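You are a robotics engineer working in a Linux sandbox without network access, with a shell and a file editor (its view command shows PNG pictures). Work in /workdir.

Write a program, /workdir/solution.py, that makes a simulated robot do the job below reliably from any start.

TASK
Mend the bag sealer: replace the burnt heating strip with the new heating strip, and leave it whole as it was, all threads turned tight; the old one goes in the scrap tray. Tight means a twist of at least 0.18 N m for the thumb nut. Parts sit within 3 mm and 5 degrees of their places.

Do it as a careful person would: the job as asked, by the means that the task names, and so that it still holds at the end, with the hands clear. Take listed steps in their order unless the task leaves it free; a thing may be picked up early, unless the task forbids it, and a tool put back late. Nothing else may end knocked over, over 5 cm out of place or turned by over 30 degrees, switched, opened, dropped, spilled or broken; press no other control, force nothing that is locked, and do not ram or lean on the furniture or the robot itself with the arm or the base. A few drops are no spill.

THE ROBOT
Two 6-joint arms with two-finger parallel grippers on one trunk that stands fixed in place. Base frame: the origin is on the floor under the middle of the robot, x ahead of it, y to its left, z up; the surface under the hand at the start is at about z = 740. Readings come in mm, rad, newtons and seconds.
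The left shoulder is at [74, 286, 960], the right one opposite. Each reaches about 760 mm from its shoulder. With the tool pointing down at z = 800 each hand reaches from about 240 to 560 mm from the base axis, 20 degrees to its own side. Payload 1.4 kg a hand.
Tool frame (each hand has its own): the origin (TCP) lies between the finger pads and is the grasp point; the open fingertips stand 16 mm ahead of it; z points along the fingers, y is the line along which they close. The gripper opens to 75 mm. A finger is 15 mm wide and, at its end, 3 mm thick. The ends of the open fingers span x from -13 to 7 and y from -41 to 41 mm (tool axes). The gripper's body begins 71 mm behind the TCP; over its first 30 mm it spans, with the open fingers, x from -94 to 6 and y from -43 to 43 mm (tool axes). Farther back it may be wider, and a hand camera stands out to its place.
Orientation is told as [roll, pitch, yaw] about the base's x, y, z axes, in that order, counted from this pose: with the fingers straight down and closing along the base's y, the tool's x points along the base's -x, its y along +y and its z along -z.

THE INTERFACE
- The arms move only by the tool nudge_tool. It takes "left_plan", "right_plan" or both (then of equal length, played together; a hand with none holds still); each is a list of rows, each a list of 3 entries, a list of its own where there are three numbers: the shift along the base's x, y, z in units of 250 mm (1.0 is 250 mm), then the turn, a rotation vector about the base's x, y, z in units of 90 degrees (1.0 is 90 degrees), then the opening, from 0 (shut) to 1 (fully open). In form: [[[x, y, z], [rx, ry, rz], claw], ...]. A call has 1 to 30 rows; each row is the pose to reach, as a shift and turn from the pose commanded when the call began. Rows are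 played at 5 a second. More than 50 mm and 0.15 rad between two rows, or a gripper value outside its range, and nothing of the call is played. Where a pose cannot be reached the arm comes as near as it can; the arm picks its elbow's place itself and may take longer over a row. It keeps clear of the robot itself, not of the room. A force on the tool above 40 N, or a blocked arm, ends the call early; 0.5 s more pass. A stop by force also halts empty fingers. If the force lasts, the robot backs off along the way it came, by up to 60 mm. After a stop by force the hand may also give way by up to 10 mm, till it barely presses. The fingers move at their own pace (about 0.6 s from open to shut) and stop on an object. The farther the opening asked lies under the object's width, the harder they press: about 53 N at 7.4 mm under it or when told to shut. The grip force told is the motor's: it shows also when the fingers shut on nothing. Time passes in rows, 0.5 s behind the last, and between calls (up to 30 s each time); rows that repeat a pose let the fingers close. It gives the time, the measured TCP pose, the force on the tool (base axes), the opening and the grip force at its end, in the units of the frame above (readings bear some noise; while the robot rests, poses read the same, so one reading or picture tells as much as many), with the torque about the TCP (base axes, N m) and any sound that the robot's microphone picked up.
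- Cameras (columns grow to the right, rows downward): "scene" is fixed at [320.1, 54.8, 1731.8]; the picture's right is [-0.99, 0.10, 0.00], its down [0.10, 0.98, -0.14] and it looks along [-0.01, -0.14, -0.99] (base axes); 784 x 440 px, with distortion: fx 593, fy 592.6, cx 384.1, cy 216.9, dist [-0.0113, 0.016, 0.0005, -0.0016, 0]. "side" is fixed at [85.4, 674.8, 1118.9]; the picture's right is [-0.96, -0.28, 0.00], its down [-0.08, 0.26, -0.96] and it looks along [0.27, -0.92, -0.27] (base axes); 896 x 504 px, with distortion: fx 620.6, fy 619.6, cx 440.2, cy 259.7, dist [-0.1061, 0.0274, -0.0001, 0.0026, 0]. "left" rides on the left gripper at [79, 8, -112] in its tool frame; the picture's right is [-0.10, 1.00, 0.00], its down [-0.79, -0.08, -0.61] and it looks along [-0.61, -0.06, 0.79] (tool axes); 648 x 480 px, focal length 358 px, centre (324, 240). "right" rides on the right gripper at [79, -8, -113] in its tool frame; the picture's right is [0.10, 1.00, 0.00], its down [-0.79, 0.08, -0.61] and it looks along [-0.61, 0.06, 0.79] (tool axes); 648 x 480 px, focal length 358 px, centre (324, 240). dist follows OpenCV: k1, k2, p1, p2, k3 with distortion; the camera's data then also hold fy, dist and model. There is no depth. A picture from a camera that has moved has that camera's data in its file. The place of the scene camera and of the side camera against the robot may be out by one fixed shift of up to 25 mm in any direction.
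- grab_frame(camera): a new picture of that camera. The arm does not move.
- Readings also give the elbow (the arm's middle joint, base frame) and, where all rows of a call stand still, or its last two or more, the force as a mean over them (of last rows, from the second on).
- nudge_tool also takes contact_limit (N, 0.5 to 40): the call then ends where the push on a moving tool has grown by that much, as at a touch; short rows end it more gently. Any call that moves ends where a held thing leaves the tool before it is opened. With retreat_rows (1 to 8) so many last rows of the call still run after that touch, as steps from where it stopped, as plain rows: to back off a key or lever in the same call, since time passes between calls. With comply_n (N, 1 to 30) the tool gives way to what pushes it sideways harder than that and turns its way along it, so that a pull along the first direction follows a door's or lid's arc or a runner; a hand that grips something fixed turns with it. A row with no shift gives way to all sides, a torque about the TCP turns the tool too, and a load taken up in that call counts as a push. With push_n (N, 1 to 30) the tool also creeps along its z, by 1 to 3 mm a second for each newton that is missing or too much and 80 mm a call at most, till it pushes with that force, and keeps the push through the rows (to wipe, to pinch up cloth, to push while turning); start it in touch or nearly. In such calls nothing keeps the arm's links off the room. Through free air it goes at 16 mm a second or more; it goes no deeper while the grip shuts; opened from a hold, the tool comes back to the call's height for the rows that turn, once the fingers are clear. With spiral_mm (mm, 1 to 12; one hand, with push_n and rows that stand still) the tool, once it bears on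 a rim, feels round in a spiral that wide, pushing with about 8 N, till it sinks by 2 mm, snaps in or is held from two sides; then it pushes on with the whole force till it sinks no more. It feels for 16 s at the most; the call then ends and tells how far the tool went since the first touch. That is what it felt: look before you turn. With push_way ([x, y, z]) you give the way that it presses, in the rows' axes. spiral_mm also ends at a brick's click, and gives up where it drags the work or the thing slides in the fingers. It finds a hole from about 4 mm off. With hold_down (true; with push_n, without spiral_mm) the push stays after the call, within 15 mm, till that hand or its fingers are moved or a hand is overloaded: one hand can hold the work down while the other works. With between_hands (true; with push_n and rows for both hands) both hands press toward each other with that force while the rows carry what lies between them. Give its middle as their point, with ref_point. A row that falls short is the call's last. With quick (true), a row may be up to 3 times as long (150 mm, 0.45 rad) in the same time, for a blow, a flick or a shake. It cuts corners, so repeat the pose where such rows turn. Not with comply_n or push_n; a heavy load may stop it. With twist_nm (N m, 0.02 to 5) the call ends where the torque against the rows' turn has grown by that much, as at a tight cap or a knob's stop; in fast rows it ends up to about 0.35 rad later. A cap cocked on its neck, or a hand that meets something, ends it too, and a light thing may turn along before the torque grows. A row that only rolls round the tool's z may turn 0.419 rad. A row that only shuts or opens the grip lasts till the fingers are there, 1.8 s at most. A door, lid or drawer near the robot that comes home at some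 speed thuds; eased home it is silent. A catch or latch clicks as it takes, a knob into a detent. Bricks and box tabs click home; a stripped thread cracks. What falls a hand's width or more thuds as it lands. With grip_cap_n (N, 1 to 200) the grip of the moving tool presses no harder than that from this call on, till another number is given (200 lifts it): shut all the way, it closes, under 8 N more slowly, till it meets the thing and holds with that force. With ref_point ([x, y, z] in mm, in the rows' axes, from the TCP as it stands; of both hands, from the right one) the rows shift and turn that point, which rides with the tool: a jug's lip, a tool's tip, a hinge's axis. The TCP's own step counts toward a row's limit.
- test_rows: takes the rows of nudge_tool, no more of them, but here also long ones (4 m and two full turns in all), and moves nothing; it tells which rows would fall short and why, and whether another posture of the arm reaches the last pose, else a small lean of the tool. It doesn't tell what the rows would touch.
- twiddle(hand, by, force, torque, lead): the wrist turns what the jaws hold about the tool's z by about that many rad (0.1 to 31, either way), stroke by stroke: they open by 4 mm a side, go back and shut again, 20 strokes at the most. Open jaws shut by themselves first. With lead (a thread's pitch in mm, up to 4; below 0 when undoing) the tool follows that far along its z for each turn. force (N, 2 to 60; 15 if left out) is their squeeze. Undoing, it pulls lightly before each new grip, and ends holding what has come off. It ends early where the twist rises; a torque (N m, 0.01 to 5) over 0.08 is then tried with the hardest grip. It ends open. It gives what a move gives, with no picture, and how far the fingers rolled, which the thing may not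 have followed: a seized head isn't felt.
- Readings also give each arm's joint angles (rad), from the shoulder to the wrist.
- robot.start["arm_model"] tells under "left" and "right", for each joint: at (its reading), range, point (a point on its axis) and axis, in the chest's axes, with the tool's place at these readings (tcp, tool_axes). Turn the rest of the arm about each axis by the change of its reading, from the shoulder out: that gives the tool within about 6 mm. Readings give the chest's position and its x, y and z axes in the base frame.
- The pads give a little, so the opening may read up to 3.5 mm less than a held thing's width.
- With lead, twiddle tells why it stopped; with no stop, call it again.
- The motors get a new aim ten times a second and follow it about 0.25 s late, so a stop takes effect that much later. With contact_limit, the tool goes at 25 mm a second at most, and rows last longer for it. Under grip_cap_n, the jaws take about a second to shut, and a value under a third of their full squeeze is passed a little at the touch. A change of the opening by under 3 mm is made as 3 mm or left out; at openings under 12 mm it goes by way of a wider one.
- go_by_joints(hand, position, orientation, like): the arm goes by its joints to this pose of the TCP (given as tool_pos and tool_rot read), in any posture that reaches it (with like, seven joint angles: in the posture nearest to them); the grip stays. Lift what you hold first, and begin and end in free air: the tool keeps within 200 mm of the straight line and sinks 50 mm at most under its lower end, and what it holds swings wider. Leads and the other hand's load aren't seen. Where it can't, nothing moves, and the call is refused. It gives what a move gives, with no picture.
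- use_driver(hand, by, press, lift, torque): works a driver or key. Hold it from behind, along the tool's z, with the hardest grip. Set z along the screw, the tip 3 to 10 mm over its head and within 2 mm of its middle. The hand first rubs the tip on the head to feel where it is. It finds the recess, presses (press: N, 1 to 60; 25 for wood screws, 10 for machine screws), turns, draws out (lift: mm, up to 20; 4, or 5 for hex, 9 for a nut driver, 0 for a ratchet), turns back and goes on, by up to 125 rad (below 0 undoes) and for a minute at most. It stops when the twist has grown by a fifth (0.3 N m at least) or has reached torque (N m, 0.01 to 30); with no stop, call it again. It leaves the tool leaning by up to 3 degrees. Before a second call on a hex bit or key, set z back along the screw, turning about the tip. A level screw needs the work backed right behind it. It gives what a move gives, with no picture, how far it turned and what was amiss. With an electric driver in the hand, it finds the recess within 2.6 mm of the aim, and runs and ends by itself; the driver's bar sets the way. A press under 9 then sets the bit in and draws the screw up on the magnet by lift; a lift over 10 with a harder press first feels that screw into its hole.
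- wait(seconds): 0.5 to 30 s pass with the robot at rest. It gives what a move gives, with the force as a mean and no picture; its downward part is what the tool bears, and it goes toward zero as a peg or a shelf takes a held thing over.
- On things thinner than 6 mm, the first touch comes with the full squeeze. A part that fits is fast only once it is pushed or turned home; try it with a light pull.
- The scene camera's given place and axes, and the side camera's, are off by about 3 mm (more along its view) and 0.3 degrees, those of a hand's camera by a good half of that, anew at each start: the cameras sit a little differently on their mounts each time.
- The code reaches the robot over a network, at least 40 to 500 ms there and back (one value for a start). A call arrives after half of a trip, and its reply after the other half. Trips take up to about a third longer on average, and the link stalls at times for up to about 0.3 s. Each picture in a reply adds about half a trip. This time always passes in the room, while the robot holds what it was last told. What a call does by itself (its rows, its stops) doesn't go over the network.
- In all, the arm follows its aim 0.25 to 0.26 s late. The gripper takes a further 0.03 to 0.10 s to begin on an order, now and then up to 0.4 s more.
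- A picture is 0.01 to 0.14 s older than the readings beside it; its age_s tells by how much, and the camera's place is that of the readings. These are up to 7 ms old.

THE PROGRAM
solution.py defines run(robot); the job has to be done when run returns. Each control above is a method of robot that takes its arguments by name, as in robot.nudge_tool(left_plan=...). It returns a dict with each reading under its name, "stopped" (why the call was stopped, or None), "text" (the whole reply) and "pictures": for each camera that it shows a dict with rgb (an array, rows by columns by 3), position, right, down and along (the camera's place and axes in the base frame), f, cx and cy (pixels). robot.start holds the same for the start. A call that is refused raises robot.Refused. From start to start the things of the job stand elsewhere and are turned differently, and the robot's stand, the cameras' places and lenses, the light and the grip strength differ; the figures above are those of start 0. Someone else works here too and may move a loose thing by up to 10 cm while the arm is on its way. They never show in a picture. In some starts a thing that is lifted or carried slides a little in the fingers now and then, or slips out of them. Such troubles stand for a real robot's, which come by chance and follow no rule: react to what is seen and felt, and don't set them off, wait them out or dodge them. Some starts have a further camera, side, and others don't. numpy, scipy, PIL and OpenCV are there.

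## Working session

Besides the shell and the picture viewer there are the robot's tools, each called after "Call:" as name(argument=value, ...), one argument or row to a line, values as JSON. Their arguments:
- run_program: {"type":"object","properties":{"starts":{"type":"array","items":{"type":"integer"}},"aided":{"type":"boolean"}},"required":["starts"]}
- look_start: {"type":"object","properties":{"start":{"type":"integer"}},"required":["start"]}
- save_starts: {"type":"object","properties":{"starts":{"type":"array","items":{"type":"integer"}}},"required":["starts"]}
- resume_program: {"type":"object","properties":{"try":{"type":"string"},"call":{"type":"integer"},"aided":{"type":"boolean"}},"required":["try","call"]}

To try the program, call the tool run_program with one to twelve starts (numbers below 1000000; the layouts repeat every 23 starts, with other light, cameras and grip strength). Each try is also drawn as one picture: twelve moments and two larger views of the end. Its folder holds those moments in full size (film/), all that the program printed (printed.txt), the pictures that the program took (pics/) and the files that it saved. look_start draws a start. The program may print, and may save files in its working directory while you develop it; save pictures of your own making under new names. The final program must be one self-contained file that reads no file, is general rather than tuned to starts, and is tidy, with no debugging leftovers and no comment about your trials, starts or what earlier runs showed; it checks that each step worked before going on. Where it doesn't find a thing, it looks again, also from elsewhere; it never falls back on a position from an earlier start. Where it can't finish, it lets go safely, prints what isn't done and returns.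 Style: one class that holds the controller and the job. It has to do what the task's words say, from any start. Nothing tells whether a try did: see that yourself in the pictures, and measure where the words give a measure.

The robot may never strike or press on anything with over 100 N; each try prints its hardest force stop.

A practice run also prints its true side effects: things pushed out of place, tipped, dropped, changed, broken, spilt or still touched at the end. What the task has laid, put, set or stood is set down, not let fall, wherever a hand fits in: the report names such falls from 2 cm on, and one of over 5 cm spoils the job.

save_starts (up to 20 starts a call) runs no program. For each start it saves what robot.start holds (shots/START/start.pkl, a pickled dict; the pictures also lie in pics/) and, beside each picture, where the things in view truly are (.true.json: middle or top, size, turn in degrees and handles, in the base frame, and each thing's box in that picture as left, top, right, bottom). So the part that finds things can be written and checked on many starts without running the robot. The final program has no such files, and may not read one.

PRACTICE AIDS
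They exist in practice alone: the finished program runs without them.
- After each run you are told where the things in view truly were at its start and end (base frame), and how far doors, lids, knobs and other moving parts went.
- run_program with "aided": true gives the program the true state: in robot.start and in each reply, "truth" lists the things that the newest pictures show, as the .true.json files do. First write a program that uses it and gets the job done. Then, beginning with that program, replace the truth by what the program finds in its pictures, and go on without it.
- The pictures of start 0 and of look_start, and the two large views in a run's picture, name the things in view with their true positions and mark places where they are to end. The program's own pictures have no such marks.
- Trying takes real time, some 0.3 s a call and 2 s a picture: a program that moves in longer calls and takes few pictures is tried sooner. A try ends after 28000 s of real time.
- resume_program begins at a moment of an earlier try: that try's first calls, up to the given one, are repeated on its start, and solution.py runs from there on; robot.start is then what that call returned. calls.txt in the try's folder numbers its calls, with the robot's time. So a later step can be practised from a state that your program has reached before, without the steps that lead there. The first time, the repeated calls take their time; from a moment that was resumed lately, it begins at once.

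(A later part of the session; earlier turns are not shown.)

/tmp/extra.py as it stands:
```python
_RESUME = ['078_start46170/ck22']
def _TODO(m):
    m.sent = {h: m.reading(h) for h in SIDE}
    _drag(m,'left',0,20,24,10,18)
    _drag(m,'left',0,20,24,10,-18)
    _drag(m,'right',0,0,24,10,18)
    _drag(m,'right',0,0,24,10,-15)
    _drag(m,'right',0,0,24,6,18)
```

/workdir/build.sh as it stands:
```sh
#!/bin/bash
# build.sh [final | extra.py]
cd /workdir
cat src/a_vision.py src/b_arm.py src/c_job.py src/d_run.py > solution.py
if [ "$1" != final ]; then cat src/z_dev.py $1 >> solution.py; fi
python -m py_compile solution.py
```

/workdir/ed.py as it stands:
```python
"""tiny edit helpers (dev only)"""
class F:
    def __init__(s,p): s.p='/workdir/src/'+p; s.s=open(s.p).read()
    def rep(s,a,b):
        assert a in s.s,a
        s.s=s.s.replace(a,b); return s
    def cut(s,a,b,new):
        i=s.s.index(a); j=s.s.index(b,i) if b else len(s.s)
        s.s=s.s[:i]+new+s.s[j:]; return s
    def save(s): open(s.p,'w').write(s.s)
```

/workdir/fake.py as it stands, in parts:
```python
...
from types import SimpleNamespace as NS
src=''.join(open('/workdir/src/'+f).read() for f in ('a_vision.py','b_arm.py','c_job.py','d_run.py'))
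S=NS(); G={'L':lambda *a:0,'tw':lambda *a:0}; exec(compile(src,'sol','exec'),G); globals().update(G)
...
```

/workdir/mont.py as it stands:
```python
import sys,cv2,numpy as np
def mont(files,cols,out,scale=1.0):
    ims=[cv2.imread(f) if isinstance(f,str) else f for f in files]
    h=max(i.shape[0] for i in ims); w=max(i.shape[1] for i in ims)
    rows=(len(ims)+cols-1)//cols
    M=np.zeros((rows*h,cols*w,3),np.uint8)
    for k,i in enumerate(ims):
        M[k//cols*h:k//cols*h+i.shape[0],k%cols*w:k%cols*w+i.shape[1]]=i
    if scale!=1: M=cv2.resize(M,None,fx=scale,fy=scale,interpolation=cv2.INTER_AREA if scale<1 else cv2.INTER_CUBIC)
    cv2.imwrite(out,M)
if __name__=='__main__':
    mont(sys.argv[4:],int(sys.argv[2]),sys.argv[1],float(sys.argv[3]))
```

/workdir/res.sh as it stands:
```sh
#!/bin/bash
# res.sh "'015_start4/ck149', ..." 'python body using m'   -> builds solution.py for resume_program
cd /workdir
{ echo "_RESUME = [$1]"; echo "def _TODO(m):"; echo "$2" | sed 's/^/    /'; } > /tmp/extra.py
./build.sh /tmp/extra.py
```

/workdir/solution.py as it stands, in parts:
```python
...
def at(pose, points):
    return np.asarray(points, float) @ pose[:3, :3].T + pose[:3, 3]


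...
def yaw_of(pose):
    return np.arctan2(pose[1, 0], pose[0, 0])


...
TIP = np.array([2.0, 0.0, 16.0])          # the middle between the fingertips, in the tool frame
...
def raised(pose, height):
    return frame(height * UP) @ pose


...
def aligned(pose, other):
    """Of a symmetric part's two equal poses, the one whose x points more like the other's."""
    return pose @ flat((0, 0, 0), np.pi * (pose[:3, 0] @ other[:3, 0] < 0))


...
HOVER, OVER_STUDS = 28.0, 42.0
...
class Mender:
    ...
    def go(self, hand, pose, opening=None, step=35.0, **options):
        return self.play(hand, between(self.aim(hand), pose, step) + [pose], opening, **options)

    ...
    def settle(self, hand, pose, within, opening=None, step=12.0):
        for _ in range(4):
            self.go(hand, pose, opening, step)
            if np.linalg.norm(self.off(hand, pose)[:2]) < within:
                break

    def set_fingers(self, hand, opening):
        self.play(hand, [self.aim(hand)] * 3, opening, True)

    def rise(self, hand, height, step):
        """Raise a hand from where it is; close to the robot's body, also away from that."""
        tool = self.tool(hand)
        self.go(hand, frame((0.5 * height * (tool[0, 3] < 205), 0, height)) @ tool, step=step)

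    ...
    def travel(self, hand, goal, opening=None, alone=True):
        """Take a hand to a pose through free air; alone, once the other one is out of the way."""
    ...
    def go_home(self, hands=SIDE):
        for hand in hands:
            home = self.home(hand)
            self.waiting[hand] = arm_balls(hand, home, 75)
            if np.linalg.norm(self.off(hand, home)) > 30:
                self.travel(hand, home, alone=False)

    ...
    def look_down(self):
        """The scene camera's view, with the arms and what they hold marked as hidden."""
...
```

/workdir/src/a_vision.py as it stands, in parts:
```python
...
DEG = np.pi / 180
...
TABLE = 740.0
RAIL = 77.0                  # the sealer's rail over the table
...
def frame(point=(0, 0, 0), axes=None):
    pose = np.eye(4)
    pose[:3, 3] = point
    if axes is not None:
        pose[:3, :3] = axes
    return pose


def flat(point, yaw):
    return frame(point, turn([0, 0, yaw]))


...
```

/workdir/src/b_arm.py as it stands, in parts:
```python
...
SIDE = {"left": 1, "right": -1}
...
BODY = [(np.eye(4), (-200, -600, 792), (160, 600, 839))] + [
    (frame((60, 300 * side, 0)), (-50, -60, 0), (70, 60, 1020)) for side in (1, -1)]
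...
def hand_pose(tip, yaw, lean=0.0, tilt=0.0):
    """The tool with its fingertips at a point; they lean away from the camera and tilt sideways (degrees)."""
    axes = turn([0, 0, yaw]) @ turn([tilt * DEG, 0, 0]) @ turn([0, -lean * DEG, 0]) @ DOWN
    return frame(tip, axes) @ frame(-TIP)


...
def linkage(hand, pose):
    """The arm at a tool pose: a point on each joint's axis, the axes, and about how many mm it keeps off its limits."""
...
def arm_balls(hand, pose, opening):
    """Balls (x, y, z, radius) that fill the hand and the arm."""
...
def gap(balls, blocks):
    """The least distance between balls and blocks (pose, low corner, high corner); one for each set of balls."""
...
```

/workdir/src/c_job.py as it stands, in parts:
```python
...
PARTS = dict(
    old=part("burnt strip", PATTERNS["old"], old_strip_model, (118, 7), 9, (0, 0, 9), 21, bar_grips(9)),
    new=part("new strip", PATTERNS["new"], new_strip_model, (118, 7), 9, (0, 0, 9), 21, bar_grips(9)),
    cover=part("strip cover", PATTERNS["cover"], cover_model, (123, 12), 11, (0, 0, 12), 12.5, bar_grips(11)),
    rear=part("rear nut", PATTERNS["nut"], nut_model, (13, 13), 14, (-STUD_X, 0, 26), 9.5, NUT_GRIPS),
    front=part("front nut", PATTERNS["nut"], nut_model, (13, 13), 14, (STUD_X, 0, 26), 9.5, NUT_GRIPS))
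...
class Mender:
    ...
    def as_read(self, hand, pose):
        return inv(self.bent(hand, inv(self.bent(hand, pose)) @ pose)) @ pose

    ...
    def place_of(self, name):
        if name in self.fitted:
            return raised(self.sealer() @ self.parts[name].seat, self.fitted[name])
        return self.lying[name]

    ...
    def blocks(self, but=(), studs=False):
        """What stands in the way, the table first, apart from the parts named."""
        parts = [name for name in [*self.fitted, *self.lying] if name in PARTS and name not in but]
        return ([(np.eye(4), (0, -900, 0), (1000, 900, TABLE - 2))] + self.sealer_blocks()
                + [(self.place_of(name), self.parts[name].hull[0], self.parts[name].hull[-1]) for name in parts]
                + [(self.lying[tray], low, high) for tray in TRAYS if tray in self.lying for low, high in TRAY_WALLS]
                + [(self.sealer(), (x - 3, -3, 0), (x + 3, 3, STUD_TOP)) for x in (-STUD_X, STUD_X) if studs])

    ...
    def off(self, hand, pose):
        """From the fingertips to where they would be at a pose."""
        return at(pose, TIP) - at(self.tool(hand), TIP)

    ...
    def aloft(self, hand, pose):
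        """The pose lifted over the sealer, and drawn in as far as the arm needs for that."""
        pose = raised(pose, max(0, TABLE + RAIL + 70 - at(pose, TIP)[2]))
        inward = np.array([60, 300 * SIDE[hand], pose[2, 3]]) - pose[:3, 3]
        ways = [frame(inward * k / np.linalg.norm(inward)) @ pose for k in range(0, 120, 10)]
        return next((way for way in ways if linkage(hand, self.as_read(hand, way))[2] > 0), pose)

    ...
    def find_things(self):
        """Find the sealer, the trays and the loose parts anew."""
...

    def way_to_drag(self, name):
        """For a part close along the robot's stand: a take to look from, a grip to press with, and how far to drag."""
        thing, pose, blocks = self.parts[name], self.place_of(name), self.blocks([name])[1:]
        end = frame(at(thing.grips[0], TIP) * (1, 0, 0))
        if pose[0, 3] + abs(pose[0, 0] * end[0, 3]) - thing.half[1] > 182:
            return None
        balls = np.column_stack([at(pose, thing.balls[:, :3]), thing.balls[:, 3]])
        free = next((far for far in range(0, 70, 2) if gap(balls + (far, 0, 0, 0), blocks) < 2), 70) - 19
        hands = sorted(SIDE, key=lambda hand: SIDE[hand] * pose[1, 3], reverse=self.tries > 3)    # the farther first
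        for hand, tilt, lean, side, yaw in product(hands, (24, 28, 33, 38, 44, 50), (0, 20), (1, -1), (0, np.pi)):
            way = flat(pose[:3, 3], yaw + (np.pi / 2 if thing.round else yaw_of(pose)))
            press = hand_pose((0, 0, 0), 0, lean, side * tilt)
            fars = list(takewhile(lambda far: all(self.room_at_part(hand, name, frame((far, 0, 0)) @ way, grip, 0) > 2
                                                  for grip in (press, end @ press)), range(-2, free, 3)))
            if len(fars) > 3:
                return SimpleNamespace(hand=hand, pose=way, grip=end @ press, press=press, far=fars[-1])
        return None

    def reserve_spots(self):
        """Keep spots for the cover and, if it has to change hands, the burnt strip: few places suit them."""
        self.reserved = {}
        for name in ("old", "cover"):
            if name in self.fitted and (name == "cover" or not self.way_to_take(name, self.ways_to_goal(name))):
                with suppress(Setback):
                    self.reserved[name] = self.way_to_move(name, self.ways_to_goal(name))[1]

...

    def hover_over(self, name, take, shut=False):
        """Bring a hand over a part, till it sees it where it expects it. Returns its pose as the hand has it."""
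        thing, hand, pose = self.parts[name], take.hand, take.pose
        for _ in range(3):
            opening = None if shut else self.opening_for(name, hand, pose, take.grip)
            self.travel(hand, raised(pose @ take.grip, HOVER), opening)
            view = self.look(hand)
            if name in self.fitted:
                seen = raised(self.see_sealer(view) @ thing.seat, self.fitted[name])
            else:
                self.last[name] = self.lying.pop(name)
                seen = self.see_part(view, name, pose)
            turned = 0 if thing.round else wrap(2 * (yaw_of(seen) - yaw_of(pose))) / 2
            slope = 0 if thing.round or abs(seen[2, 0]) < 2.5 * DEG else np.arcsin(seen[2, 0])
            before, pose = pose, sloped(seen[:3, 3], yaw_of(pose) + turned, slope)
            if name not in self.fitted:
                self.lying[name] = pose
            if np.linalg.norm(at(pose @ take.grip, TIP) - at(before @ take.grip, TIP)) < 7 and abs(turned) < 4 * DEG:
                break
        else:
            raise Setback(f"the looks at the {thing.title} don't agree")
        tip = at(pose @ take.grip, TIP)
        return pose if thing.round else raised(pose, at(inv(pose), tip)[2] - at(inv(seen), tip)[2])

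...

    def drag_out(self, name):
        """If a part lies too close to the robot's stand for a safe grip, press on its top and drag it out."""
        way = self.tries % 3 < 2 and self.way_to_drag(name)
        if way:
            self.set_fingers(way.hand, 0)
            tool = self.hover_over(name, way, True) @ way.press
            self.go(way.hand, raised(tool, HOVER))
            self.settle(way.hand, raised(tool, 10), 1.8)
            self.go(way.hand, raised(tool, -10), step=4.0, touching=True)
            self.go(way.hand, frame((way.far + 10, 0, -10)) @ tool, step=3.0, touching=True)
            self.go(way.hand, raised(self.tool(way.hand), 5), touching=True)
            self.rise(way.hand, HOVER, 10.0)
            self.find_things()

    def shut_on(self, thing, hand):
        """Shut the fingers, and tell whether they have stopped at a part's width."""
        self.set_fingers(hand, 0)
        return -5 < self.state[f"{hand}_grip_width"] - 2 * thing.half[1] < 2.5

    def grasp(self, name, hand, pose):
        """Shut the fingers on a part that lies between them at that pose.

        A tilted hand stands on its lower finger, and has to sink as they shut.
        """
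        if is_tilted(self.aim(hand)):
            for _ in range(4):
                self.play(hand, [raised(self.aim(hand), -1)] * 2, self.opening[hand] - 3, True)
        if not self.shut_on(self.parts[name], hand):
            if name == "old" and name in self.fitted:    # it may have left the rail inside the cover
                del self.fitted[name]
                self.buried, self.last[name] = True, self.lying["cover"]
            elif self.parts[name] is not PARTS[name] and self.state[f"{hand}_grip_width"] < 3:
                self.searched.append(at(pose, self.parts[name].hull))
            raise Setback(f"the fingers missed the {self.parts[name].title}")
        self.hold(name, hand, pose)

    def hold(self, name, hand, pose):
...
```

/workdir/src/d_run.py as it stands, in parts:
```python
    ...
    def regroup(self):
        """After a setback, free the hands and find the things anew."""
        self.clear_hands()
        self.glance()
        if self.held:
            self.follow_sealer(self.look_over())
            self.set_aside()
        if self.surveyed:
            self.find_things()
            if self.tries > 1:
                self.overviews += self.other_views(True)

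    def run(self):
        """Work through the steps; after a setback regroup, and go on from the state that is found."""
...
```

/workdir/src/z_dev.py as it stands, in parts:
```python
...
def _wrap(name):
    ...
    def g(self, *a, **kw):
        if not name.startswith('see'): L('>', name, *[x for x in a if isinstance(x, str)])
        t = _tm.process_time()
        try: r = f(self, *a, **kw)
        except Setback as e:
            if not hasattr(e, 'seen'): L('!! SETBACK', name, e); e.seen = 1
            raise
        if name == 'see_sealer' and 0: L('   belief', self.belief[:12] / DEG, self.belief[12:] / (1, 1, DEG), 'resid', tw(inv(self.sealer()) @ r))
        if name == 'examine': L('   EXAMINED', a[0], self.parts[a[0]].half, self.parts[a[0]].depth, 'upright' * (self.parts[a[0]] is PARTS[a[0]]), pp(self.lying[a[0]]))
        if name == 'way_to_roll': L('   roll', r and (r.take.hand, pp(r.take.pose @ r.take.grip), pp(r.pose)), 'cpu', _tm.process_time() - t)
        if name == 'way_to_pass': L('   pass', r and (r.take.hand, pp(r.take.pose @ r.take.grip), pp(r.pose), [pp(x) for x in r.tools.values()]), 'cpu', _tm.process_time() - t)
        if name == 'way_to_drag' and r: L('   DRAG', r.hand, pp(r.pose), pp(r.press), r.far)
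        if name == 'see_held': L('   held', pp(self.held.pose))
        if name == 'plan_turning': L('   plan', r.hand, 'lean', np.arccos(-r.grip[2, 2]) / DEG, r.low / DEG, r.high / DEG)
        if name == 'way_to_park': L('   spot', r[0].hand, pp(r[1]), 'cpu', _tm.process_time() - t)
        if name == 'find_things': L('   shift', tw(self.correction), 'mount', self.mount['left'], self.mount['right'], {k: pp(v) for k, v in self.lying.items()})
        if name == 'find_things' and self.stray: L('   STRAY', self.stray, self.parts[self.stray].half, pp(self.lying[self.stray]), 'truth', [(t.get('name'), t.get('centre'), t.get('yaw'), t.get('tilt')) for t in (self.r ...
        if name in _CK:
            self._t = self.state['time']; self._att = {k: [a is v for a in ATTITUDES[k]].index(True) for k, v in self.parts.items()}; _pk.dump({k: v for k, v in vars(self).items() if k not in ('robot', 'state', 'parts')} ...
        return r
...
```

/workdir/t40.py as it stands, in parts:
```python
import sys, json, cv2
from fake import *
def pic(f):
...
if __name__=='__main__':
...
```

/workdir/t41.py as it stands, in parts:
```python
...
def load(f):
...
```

Call:
resume_program(
  try="078_start46170",
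  call=22,
  aided=true,
)

```text
start 46170: the program ran to its end; ended at 130 s after 61 calls; force stops 0; side effects: none; picture: runs/079_start46170/film.png
truly, at the start (base frame, mm): bag sealer middle [434.0, -133.0, 803.0], turned -99.0 degrees; new heating strip middle [178.0, -143.0, 744.0], turned 90.0 degrees; strip cover middle [443.0, -106.0, 823.0], turned -99.0 degrees; thumb nut middle [460.0, 0.0, 836.0], turned -99.0 degrees; thumb nut middle [425.0, -213.0, 836.0], turned -99.0 degrees; scrap tray top [326.0, 144.0, 744.0], turned -178.0 degrees; spares tray middle [271.0, -161.0, 748.0], turned -92.0 degrees; sealer arm middle [394.0, -405.0, 958.0], turned to 140.0 degrees (shut 0.0, open 140.0); scrap tray middle [326.0, 144.0, 748.0], turned -178.0 degrees; bag sealer leaflet middle [676.0, -97.0, 873.0], turned -81.0 degrees
truly, at the end (base frame, mm): bag sealer middle [434.0, -133.0, 803.0], turned -99.0 degrees; new heating strip middle [172.0, -149.0, 744.0], turned 90.0 degrees; strip cover middle [443.0, -106.0, 823.0], turned -99.0 degrees; thumb nut middle [460.0, 0.0, 836.0], turned -99.0 degrees; thumb nut middle [425.0, -213.0, 836.0], turned -99.0 degrees; scrap tray top [326.0, 144.0, 744.0], turned -178.0 degrees; spares tray middle [271.0, -161.0, 748.0], turned -92.0 degrees; scrap tray middle [326.0, 144.0, 748.0], turned -178.0 degrees; sealer arm middle [394.0, -405.0, 958.0], turned to 140.0 degrees (shut 0.0, open 140.0)
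truly, parts that move: sealer arm turns from 0 (shut) to 140 (open) degrees: 140 at the start, 140 to 140 on the way, 140 at the end
resume 078_start46170/ck22.pkl 14.6
left 0 20 24 10 18 tip [ 177.8 -146.   750.2] [ 6.1  0.1 -0.3] [0.6, 0.9, 6.4] strip (array([ 178., -143.,  744.]), 90.0) (array([ 180., -144.,  744.]), 90.0) (array([ 181., -144.,  744.]), 90.0)
left 0 20 24 10 -18 tip [ 180.5 -148.9  750.6] [-6.3 -3.3  0.1] [1.0, 0.0, 4.0] strip (array([ 181., -144.,  744.]), 90.0) (array([ 175., -147.,  744.]), 90.0) (array([ 175., -147.,  744.]), 90.0)
right 0 0 24 10 18 tip [ 175.5 -146.2  749.9] [ 2.7 -2.3  0.1] [2.4, 2.0, 10.1] strip (array([ 175., -147.,  744.]), 90.0) (array([ 175., -148.,  744.]), 90.0) (array([ 175., -148.,  744.]), 90.0)
right 0 0 24 10 -15 tip [ 175.7 -149.2  750.1] [-3.7  0.3 -0.1] [1.5, 1.0, 11.7] strip (array([ 175., -148.,  744.]), 90.0) (array([ 172., -148.,  744.]), 90.0) (array([ 172., -148.,  744.]), 90.0)
right 0 0 24 6 18 tip [ 173.8 -149.1  751. ] [15.   0.4 -6.2] [1.0, 0.8, 5.4] strip (array([ 172., -148.,  744.]), 90.0) (array([ 172., -149.,  744.]), 90.0) (array([ 172., -149.,  744.]), 90.0)
cpu 2
```

```bash
cd /workdir && cat > t46.py <<'EOF'
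from t41 import *
m=load('runs/073_start216/ck41.pkl'); name='new'; p0=m.lying[name].copy(); blocks=m.blocks([name])[1:]
def ok(hand,T,w,hover=(0,14,28),out=0.5,mg=3):
    for h in hover:
        P=frame((out*h,0,h))@T; rd=m.as_read(hand,P)
        if min(linkage(hand,rd)[2],gap(arm_balls(hand,rd,w)[:-5],BODY)-mg)<0 or gap(arm_balls(hand,P,w),blocks)<1: return False
    return True
for tilt in (0,10,15,20):
  for psi in (0,10,20,30):
    row=[]
    for lean in (0,20,30,40,50,60):
        best=None
        for hand,k in product(SIDE,(0,1)):
            sd=1 if k==0 else -1
            for X in range(150,215,2):
                pose=p0@flat((0,0,0),np.pi*k); pose[0,3]=X
                T=pose@hand_pose((-73,0,-7+0.12*tilt),sd*psi*DEG,lean,sd*tilt)
                if ok(hand,T,25+psi*0.15):
                    if not best or X<best[0]: best=X,hand[0]+str(k)
                    break
        row.append('%3d%s'%best if best else '  -  ')
    print('tilt',tilt,'psi',psi,' '.join(row))
print('yaw0 press')
for lean in (0,-10,-15,-20,-25):
  for hand in SIDE:
    print(lean,hand,[next((X for X in range(140,260,2) if ok(hand,hand_pose((X,Y,749),0,lean),30)),None) for Y in (-250,-200,-146,-80,0,100)])
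EOF
python3 t46.py
```

```text
tilt 0 psi 0   -     -     -     -     -     -  
tilt 0 psi 10   -     -     -     -     -     -  
tilt 0 psi 20   -     -     -     -     -     -  
tilt 0 psi 30   -     -     -     -     -     -  
tilt 10 psi 0 200l1 200l1   -     -     -     -  
tilt 10 psi 10   -   196l1   -     -     -     -  
tilt 10 psi 20   -   196l1 190l1 186l1   -     -  
tilt 10 psi 30   -     -     -   184l1 178l1   -  
tilt 15 psi 0 192l1 194l1 194l1   -     -     -  
tilt 15 psi 10   -   190l1 190l1   -     -     -  
tilt 15 psi 20   -   190l1 184l1 182l1   -     -  
tilt 15 psi 30   -     -   184l1 178l1 174l1   -  
tilt 20 psi 0 186l1 186l1 188l1 190l1   -     -  
tilt 20 psi 10 190l1 184l1 184l1 184l1   -     -  
tilt 20 psi 20   -   182l1 178l1 176l1   -     -  
tilt 20 psi 30   -     -   180l1 174l1   -     -  
yaw0 press
0 left [None, None, 180, 180, 182, None]
0 right [246, 180, 180, 178, 178, None]
-10 left [None, None, 168, 168, 168, None]
-10 right [228, 166, 166, 166, 164, None]
-15 left [None, None, 162, 164, 164, None]
-15 right [None, 162, 162, 162, 160, 158]
-20 left [None, None, 158, 160, 160, 160]
-20 right [196, 158, 158, 156, 156, 154]
-25 left [None, None, 154, 154, 156, 156]
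-25 right [182, 154, 154, 152, 152, 150]
```

```bash
cd /workdir && cat > x_drag.py <<'EOF'
def _tr(m):
    m.look_down(); t=[t for t in m.robot.truth if t.get('name','').startswith('new')]; return t and (np.round(t[0]['centre'],1), t[0].get('yaw'))
def _drag(m,hand,lean,w,press,d):
    name='new'; pose=m.lying[name]
    tool=hand_pose(pose[:3,3]-(2,0,0),yaw_of(aligned(pose,flat((0,0,0),np.pi/2)))-np.pi/2,lean)
    m.travel(hand,frame((14,0,28))@tool,w); t0=_tr(m)
    m.settle(hand,raised(tool,8),1.8)
    m.go(hand,raised(tool,-press),step=4.0,touching=True); a=at(m.tool(hand),TIP); f=m.state[hand+'_force']; tr=[]
    for k in range(1,9):
        m.go(hand,frame((np.sign(d)*(4+4*k),0,-press))@tool,step=3.0,touching=True); b=at(m.tool(hand),TIP); tr.append(round((b-a)[0],1))
        if (b-a)[0]*np.sign(d)>abs(d)-2: break
    m.go(hand,raised(m.tool(hand),8),touching=True); m.rise(hand,HOVER,10.0); m.go_home(); t2=_tr(m)
    print(hand,lean,w,press,d,'tip',a.round(1),(b-a).round(1),np.array(tr),f,'strip',t0,t2)
    m.lying[name]=flat((t2[0][0]+2,t2[0][1],749),np.radians(t2[1]))
EOF
./res.sh "'078_start46170/ck22'" "m.sent = {h: m.reading(h) for h in SIDE}
_drag(m,'right',-20,40,7,12)
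_drag(m,'right',-20,40,7,-22)
_drag(m,'right',-20,15,5,12)
_drag(m,'left',-20,40,7,10)
_drag(m,'left',-15,40,7,-15)
_drag(m,'right',-15,40,10,15)"; cat x_drag.py >> solution.py
```

```text
(no output)
```

Call:
resume_program(
  try="078_start46170",
  call=22,
  aided=true,
)

```text
start 46170: the program ran to its end; ended at 82 s after 27 calls; force stops 0; side effects: none; picture: runs/080_start46170/film.png
truly, at the start (base frame, mm): bag sealer middle [434.0, -133.0, 803.0], turned -99.0 degrees; new heating strip middle [178.0, -143.0, 744.0], turned 90.0 degrees; strip cover middle [443.0, -106.0, 823.0], turned -99.0 degrees; thumb nut middle [460.0, 0.0, 836.0], turned -99.0 degrees; thumb nut middle [425.0, -213.0, 836.0], turned -99.0 degrees; scrap tray top [326.0, 144.0, 744.0], turned -178.0 degrees; spares tray middle [271.0, -161.0, 748.0], turned -92.0 degrees; sealer arm middle [394.0, -405.0, 958.0], turned to 140.0 degrees (shut 0.0, open 140.0); scrap tray middle [326.0, 144.0, 748.0], turned -178.0 degrees; bag sealer leaflet middle [676.0, -97.0, 873.0], turned -81.0 degrees
truly, at the end (base frame, mm): bag sealer middle [434.0, -133.0, 803.0], turned -99.0 degrees; new heating strip middle [155.0, -142.0, 744.0], turned 91.0 degrees; strip cover middle [443.0, -106.0, 823.0], turned -99.0 degrees; thumb nut middle [460.0, 0.0, 836.0], turned -99.0 degrees; thumb nut middle [425.0, -213.0, 836.0], turned -99.0 degrees; scrap tray top [326.0, 144.0, 744.0], turned -178.0 degrees; spares tray middle [273.0, -162.0, 748.0], turned -92.0 degrees; scrap tray middle [326.0, 144.0, 748.0], turned -178.0 degrees; sealer arm middle [394.0, -405.0, 958.0], turned to 140.0 degrees (shut 0.0, open 140.0)
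truly, parts that move: sealer arm turns from 0 (shut) to 140 (open) degrees: 140 at the start, 140 to 140 on the way, 140 at the end
resume 078_start46170/ck22.pkl 14.9
right -20 40 7 12 tip [ 178.9 -138.6  750.9] [10.1 -1.7 -1.5] [ 1.5  2.1  5.5  8.7 10.1] [1.6, -1.0, 8.6] strip (array([ 178., -143.,  744.]), 90.0) (array([ 178., -143.,  744.]), 90.0)
EXC Setback('the right arm was stopped on its way')
cpu 1
```

```bash
cd /workdir && grep nudge runs/080_start46170/log.txt | cut -c1-250 | sed 's/nudge//'; python3 mont.py v/m.png 2 0.7 runs/080_start46170/film/$(ls runs/080_start46170/film | sed -n 9p) runs/080_start46170/film/$(ls runs/080_start46170/film | sed -n 11p)
```

```text
  40.9 #23    r n3 d[ 0. -0.  0.] r[ 0.  0. -0.]  -> [235.4, -340.6, 991.5] F[0.3, -0.5, 0.3] M[-0.05, 0.02, -0.02] w39.9 0N 
  44.5 #24    r n13 d[ -36.5  200.3 -197.8] r[-0.5 21.1  0.2]  -> [200.8, -138.3, 795.7] F[0.5, 0.1, -0.2] M[0.0, -0.03, -0.01] w39.9 0N 
  46.6 #26    r n4 d[-14.9  -1.7 -22.1] r[-0.5  0.2  0.1]  -> [185.4, -142.0, 773.2] F[0.1, 0.2, -0.1] M[0.0, -0.02, 0.0] w39.9 0N 
  47.9 #27    r n2 d[0.3 1.2 0.2] r[-0.  -0.1 -0.1]  -> [184.5, -141.5, 772.7] F[-0.4, -0.5, -0.6] M[-0.01, -0.03, 0.0] w39.9 0N 
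  49.1 #28    r n2 d[0.6 0.6 0.4] r[ 0.1 -0.3 -0.2]  -> [186.3, -140.1, 772.7] F[0.2, 1.2, -1.0] M[-0.02, 0.04, 0.05] w39.9 0N 
  51.0 #29    r n5 d[ -0.2  -0.  -14.7] r[0.1 0.1 0.3]  -> [185.3, -139.7, 767.5] F[1.6, -1.0, 8.6] M[-0.15, -0.08, 0.07] w39.9 0N 
  52.6 #30    r n4 d[ 8.  -0.1 -0. ] r[ 0. -0. -0.]  -> [187.4, -140.0, 767.5] F[0.8, 0.6, 6.0] M[-0.05, 0.0, 0.0] w39.9 0N 
  54.0 #31    r n3 d[ 4. -0. -0.] r[ 0. -0. -0.]  -> [188.2, -140.3, 767.2] F[0.2, 0.0, 5.9] M[0.03, 0.02, -0.03] w39.9 0N 
  55.5 #32    r n3 d[ 4. -0. -0.] r[ 0. -0. -0.]  -> [191.6, -140.4, 766.7] F[-0.3, 0.4, 4.1] M[-0.06, -0.01, -0.01] w39.9 0N 
  57.0 #33    r n3 d[ 4. -0. -0.] r[ 0. -0. -0.]  -> [194.9, -140.7, 765.3] F[-1.7, 0.0, 4.6] M[-0.06, -0.04, -0.03] w39.9 0N 
  58.4 #34    r n3 d[ 4. -0. -0.] r[ 0. -0. -0.]  -> [196.4, -141.2, 765.7] F[-2.1, 0.5, 3.1] M[-0.05, -0.08, -0.02] w39.9 0N 
  59.6 #35    r n2 d[-13.4  -0.9  15.4] r[-0.6  3.3 -0.4]  -> [193.5, -141.8, 772.6] F[0.2, 1.3, -0.3] M[0.02, -0.02, 0.02] w39.9 0N 
  61.3 #36    r n4 d[11.2 -0.7 26.9] r[-0.2  0.6 -0. ]  -> [205.5, -141.3, 799.3] F[-0.1, -0.1, 0.2] M[0.0, -0.04, -0.01] w39.9 0N 
  64.0 #37    r n9 d[  28.1 -198.   192.4] r[  1.5 -24.7   0.1]  -> [235.2, -338.3, 990.7] F[-0.2, -0.3, -0.7] M[-0.02, -0.01, -0.03] w39.9 0N 
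  68.0 #39    r n13 d[ -36.8  194.2 -197. ] r[-0.7 20.5  0.2]  -> [199.0, -146.2, 793.9] F[-1.0, 0.4, 0.5] M[0.0, 0.01, -0.05] w39.9 0N 
  70.2 #41    r n4 d[-14.6   2.2 -20.3] r[-0.   0.3  0.1]  -> [184.6, -144.5, 774.7] F[-0.4, -0.1, 0.5] M[0.03, 0.02, 0.01] w39.9 0N 
  72.1 #42    r n5 d[ -0.2   0.3 -15.8] r[-0.   0.3  0.1]  -> [183.1, -144.0, 768.1] F[2.9, -1.1, 9.4] M[-0.08, -0.06, 0.06] w39.9 0N 
  73.7 #43    r n4 d[-8.   0.1  0. ] r[-0.  0.  0.]  -> [176.0, -142.6, 768.1] F[2.6, -0.8, 7.0] M[-0.17, -0.04, 0.06] w39.9 0N 
  75.2 #44    r n3 d[-4.  0.  0.] r[-0.  0.  0.]  -> [170.2, -142.8, 768.1] F[2.6, -0.2, 7.5] M[-0.15, 0.01, 0.06] w39.9 0N 
  76.6 #45    r n3 d[-4.  0.  0.] r[-0.  0.  0.]  -> [166.8, -142.7, 768.0] F[2.9, -0.9, 8.0] M[-0.19, -0.03, 0.07] w39.9 0N 
  78.1 #46    r n3 d[-4.  0.  0.] r[-0.  0.  0.]  -> [162.4, -142.7, 768.0] F[1.7, 0.7, 7.1] M[-0.17, -0.05, 0.07] w39.9 0N 
  79.1 #47    r n2 d[-1.9  1.1 17.5] r[ 0.1  1.7 -0.4]  -> [160.5, -143.0, 771.1] F[0.5, 0.8, -1.3] M[0.04, -0.04, 0.0] w39.9 0N ["right hand out of reach, approached as far as the arm can: row 1 (row 1: the arm would meet the robot's body; shor
  80.8 #48    r n4 d[12.2 -0.4 23.2] r[-0.2  0.5  0.2]  -> [171.7, -142.2, 793.8] F[0.3, 0.1, 0.1] M[-0.01, 0.01, -0.01] w39.9 0N 
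  81.8 #49    r n13 d[  61.6 -196.9  196.3] r[  0.8 -23.    0.1]  -> [172.3, -142.6, 798.4] F[0.0, -0.8, 0.3] M[0.03, 0.04, -0.02] w39.9 0N ["right hand out of reach, approached as far as the arm can: row 1 (row 1: the arm would meet the robot's
```

```bash
cd /workdir && cat > x_drag.py <<'EOF'
def _tr(m):
    m.look_down(); t=[t for t in m.robot.truth if t.get('name','').startswith('new')]; return t and (np.round(t[0]['centre'],1), t[0].get('yaw'))
def _drag(m,hand,lean,tilt,behind,press,d):
    name='new'; pose=aligned(m.lying[name],flat((0,0,0),np.pi/2*(-SIDE[hand])))
    g=hand_pose((0,0,0),0,lean,-SIDE[hand]*tilt)
    m.set_fingers(hand,0)
    tool=frame((-behind,0,0))@pose@g
    m.travel(hand,frame((28,0,28))@tool); t0=_tr(m)
    m.settle(hand,frame((5,0,8))@tool,1.8); m.go(hand,raised(tool,2),step=3.0,touching=True)
    m.go(hand,raised(tool,-press),step=3.0,touching=True); a=at(m.tool(hand),TIP); f=m.state[hand+'_force']; tr=[]
    for k in range(1,11):
        m.go(hand,frame((np.sign(d)*(4+4*k),0,-press))@tool,step=3.0,touching=True); b=at(m.tool(hand),TIP); tr.append(round((b-a)[0],1))
        if (b-a)[0]*np.sign(d)>abs(d)-2: break
    m.go(hand,raised(m.tool(hand),10),touching=True); m.go(hand,frame((28,0,28))@m.tool(hand),step=10.0); m.go_home(); t2=_tr(m)
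    print(hand,lean,tilt,behind,press,d,'tip',a.round(1),(b-a).round(1),np.array(tr),f,'strip',t0,t2)
    m.lying[name]=flat((t2[0][0],t2[0][1],749),np.radians(t2[1]))
EOF
./res.sh "'073_start216/ck41'" "m.sent = {h: m.reading(h) for h in SIDE}
m.lying['new'][0,3]=166
_drag(m,'right',0,40,9,7,12)
_drag(m,'right',0,33,11,7,12)
_drag(m,'right',0,28,-4,7,-22)
_drag(m,'left',20,38,7,7,12)
_drag(m,'left',20,30,13,7,12)"; cat x_drag.py >> solution.py
```

```text
(no output)
```

Call:
resume_program(
  try="073_start216",
  call=41,
  aided=true,
)

```text
start 216: the program ran to its end; ended at 171 s after 70 calls; force stops 0; side effects: none; picture: runs/081_start216/film.png
truly, at the start (base frame, mm): bag sealer middle [434.0, -133.0, 803.0], turned -99.0 degrees; new heating strip middle [178.0, -143.0, 744.0], turned 90.0 degrees; strip cover middle [443.0, -106.0, 823.0], turned -99.0 degrees; thumb nut middle [460.0, 0.0, 836.0], turned -99.0 degrees; thumb nut middle [425.0, -213.0, 836.0], turned -99.0 degrees; scrap tray top [326.0, 144.0, 744.0], turned -178.0 degrees; spares tray middle [271.0, -161.0, 748.0], turned -92.0 degrees; sealer arm middle [394.0, -405.0, 958.0], turned to 140.0 degrees (shut 0.0, open 140.0); scrap tray middle [326.0, 144.0, 748.0], turned -178.0 degrees; bag sealer leaflet middle [676.0, -97.0, 873.0], turned -81.0 degrees
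truly, at the end (base frame, mm): bag sealer middle [434.0, -133.0, 803.0], turned -99.0 degrees; new heating strip middle [181.0, -154.0, 744.0], turned 88.0 degrees; strip cover middle [443.0, -106.0, 823.0], turned -99.0 degrees; thumb nut middle [460.0, 0.0, 836.0], turned -99.0 degrees; thumb nut middle [425.0, -213.0, 836.0], turned -99.0 degrees; scrap tray top [326.0, 144.0, 744.0], turned -178.0 degrees; sealer arm middle [394.0, -405.0, 958.0], turned to 140.0 degrees (shut 0.0, open 140.0); spares tray middle [271.0, -161.0, 748.0], turned -92.0 degrees; scrap tray middle [326.0, 144.0, 748.0], turned -178.0 degrees
truly, parts that move: sealer arm turns from 0 (shut) to 140 (open) degrees: 140 at the start, 140 to 140 on the way, 140 at the end
resume 073_start216/ck41.pkl 5.8
right 0 40 9 7 12 tip [ 149.9 -148.3  747.9] [10.1 -0.9  0.7] [ 5.5 10.1] [-0.5, 0.1, 2.5] strip (array([ 166., -148.,  744.]), 89.0) (array([ 176., -148.,  744.]), 89.0)
right 0 33 11 7 12 tip [ 160.9 -149.9  746.2] [10.6 -0.3  0.3] [ 4.2  5.5 10.6] [-0.3, -0.2, 2.2] strip (array([ 176., -148.,  744.]), 89.0) (array([ 189., -149.,  744.]), 87.0)
right 0 28 -4 7 -22 tip [ 193.6 -149.3  750.1] [-23.2  -0.8   0.1] [-10.  -13.2 -18.5 -23.2] [1.5, -0.3, 7.1] strip (array([ 189., -149.,  744.]), 87.0) (array([ 166., -150.,  744.]), 87.0)
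left 20 38 7 7 12 tip [ 158.7 -150.3  751.5] [13.7 -1.4  0.2] [ 2.7  3.4  9.9 13.7] [1.0, 0.8, 2.3] strip (array([ 166., -150.,  744.]), 87.0) (array([ 172., -152.,  744.]), 87.0)
left 20 30 13 7 12 tip [ 160.2 -152.7  748.3] [11.5 -1.9  0.1] [ 2.   4.9  8.5 11.5] [-0.2, 0.0, 1.6] strip (array([ 172., -152.,  744.]), 87.0) (array([ 181., -154.,  744.]), 88.0)
cpu 2
```

```bash
cd /workdir && python3 - <<'EOF'
from ed import F
import re
s=open('src/c_job.py').read(); old=open('src_bak14/c_job.py').read()
def block(t,a,b): return t[t.index('    def '+a):t.index('    def '+b)]
s=s.replace(block(s,'hover_over','shut_on'), block(old,'approach','shut_on')+'''    def drag_out(self, name):
        """Hook the shut fingertips behind a part that lies too close to the robot's stand, and drag it out."""
        for _ in range(3 if self.tries % 3 < 2 else 0):
            hook = self.way_to_hook(name)
            if not hook:
                break
            hand, goal = hook.hand, frame((hook.far, 0, 0)) @ hook.tool
            self.set_fingers(hand, 0)
            self.travel(hand, frame((HOVER, 0, HOVER)) @ hook.tool)
            self.settle(hand, frame((3, 0, 9)) @ hook.tool, 1.8)
            self.go(hand, raised(hook.tool, -4), step=3.0, touching=True)
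            for beyond in range(2 - hook.far // 2, 24, 3):
                self.go(hand, frame((beyond, 0, -4)) @ goal, step=3.0, touching=True)
                if self.off(hand, goal)[0] < 2:
                    break
            self.go(hand, raised(self.tool(hand), 12), step=4.0, touching=True)
            self.rise(hand, HOVER, 10.0)
            self.find_things()

''')
s=s.replace(block(s,'way_to_drag','reserve_spots'),'''    def way_to_hook(self, name):
        """For a part close along the robot's stand: a hand, its pose behind the part, and how far it can drag it."""
        thing, pose, blocks = self.parts[name], self.place_of(name), self.blocks([name])[1:]
        if pose[0, 3] + abs(pose[0, 0] * at(thing.grips[0], TIP)[0]) - thing.half[1] > 178:
            return None
        balls = np.column_stack([at(pose, thing.balls[:, :3]), thing.balls[:, 3]])
        free = next((far for far in range(70) if gap(balls + (far, 0, 0, 0), blocks) < 2), 70) - 16
        hands = sorted(SIDE, key=lambda hand: -SIDE[hand] * pose[1, 3], reverse=self.tries > 2)    # the nearer first
        for hand, tilt, lean, side in product(hands, (24, 28, 33, 38, 44, 50), (0, 20), (1, -1)):
            tool = hand_pose(pose[:3, 3] - (thing.half[1] + 7, 0, 3), side * np.pi / 2, lean, side * tilt)
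            room = partial(self.room, hand, opening=0, blocks=blocks)
            fars = list(takewhile(lambda far: room(frame((far, 0, 0)) @ tool) > 2, range(free + 1)))
            if len(fars) > 4 and min(room(frame((x, 0, z)) @ tool) for x, z in ((0, 9), (HOVER, HOVER))) > 2:
                return SimpleNamespace(hand=hand, tool=tool, far=fars[-1])
        return None

''')
open('src/c_job.py','w').write(s)
F('c_job.py').rep('''        """The pose lifted over the sealer, and drawn in as far as the arm needs for that."""
        pose = raised(pose, max(0, TABLE + RAIL + 70 - at(pose, TIP)[2]))
''','''        """The pose lifted over the sealer, clear of the robot's stand, and drawn in as far as the arm needs."""
        height = max(0, TABLE + RAIL + 70 - at(pose, TIP)[2])
        pose = frame((0.2 * height * (pose[0, 3] < 205), 0, height)) @ pose
''').rep('''                self.searched.append(at(pose, self.parts[name].hull))
            raise''','''                self.searched.append(at(pose, self.parts[name].hull))
            elif name in self.lying:    # they may have turned it over
                self.stray = name
            raise''').rep('''        if self.surveyed:
            self.find_things()
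''','''        if self.surveyed:
            lost = PARTS.keys() - self.fitted.keys() - self.lying.keys() - {"old"}
            if lost and self.tries > 1:    # it may not lie upright any more
                self.stray = self.stray or min(lost)
            self.find_things()
''').save()
EOF
sed -i "s/way_to_drag/way_to_hook/g; s/pp(r.pose), pp(r.press), r.far/pp(self.lying[a[0]]), pp(r.tool), r.far/" src/z_dev.py
awk 'length>120 {print FILENAME": "FNR}' src/[a-d]*.py
cat > t43.py <<'EOF'
from t41 import *
m=load('runs/073_start216/ck41.pkl'); name='new'; p0=m.lying[name].copy()
m.tries=0
for Y in (-146,-240,-60):
 for X in range(152,192,4):
  pose=p0.copy(); pose[0,3]=X; pose[1,3]=Y; m.lying[name]=pose; t=time.process_time()
  w=m.way_to_hook(name)
  print(X,w and (w.hand[0],'%.0f'%np.degrees(np.arcsin(w.tool[2,1])),w.far),end='; ')
 print()
EOF
python3 t43.py
```

```text
152 None; 156 ('r', '50', 29); 160 ('r', '-44', 35); 164 ('r', '44', 31); 168 ('r', '38', 27); 172 ('r', '33', 23); 176 ('r', '28', 19); 180 ('r', '24', 15); 184 None; 188 None; 
152 None; 156 None; 160 ('r', '50', 22); 164 ('r', '44', 29); 168 ('r', '38', 25); 172 ('r', '33', 21); 176 ('r', '28', 17); 180 ('r', '28', 13); 184 None; 188 None; 
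152 None; 156 ('r', '50', 32); 160 ('r', '44', 38); 164 ('r', '44', 34); 168 ('r', '38', 30); 172 ('r', '33', 26); 176 ('r', '28', 22); 180 ('r', '24', 18); 184 None; 188 None; Traceback (most recent call last):
  File "<stdin>", line 52, in <module>
  File "/workdir/ed.py", line 5, in rep
    assert a in s.s,a
           ^^^^^^^^
AssertionError:         if self.surveyed:
            self.find_things()
```

```bash
cd /workdir && ls src && wc -l src/*.py && grep -n "way_to_drag\|hover_over\|way_to_hook\|DRAG" -r src | head -20 && cat ed.py && cat build.sh
```

```text
a_vision.py
b_arm.py
c_job.py
d_run.py
z_dev.py
   438 src/a_vision.py
   126 src/b_arm.py
  1268 src/c_job.py
   113 src/d_run.py
   156 src/z_dev.py
  2101 total
src/c_job.py:763:    def way_to_hook(self, name):
src/c_job.py:860:            hook = self.way_to_hook(name)
src/z_dev.py:53:        if name == 'way_to_hook' and r: L('   DRAG', r.hand, pp(self.lying[a[0]]), pp(r.tool), r.far)
src/z_dev.py:64:for _x in _CK + ('drag_out', 'way_to_hook', 'see_sealer', 'see_held', 'plan_turning', 'way_to_park', 'approach', 'park', 'fetch', 'regroup', 'tighten', 'onto_stud', 'check_seat', 'find_things', 'set_aside', 'examine', 'way_to_roll', 'way_to_pass', 'pass_over'):
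"""tiny edit helpers (dev only)"""
class F:
    def __init__(s,p): s.p='/workdir/src/'+p; s.s=open(s.p).read()
    def rep(s,a,b):
        assert a in s.s,a
        s.s=s.s.replace(a,b); return s
    def cut(s,a,b,new):
        i=s.s.index(a); j=s.s.index(b,i) if b else len(s.s)
        s.s=s.s[:i]+new+s.s[j:]; return s
    def save(s): open(s.p,'w').write(s.s)
#!/bin/bash
# build.sh [final | extra.py]
cd /workdir
cat src/a_vision.py src/b_arm.py src/c_job.py src/d_run.py > solution.py
if [ "$1" != final ]; then cat src/z_dev.py $1 >> solution.py; fi
python -m py_compile solution.py
```

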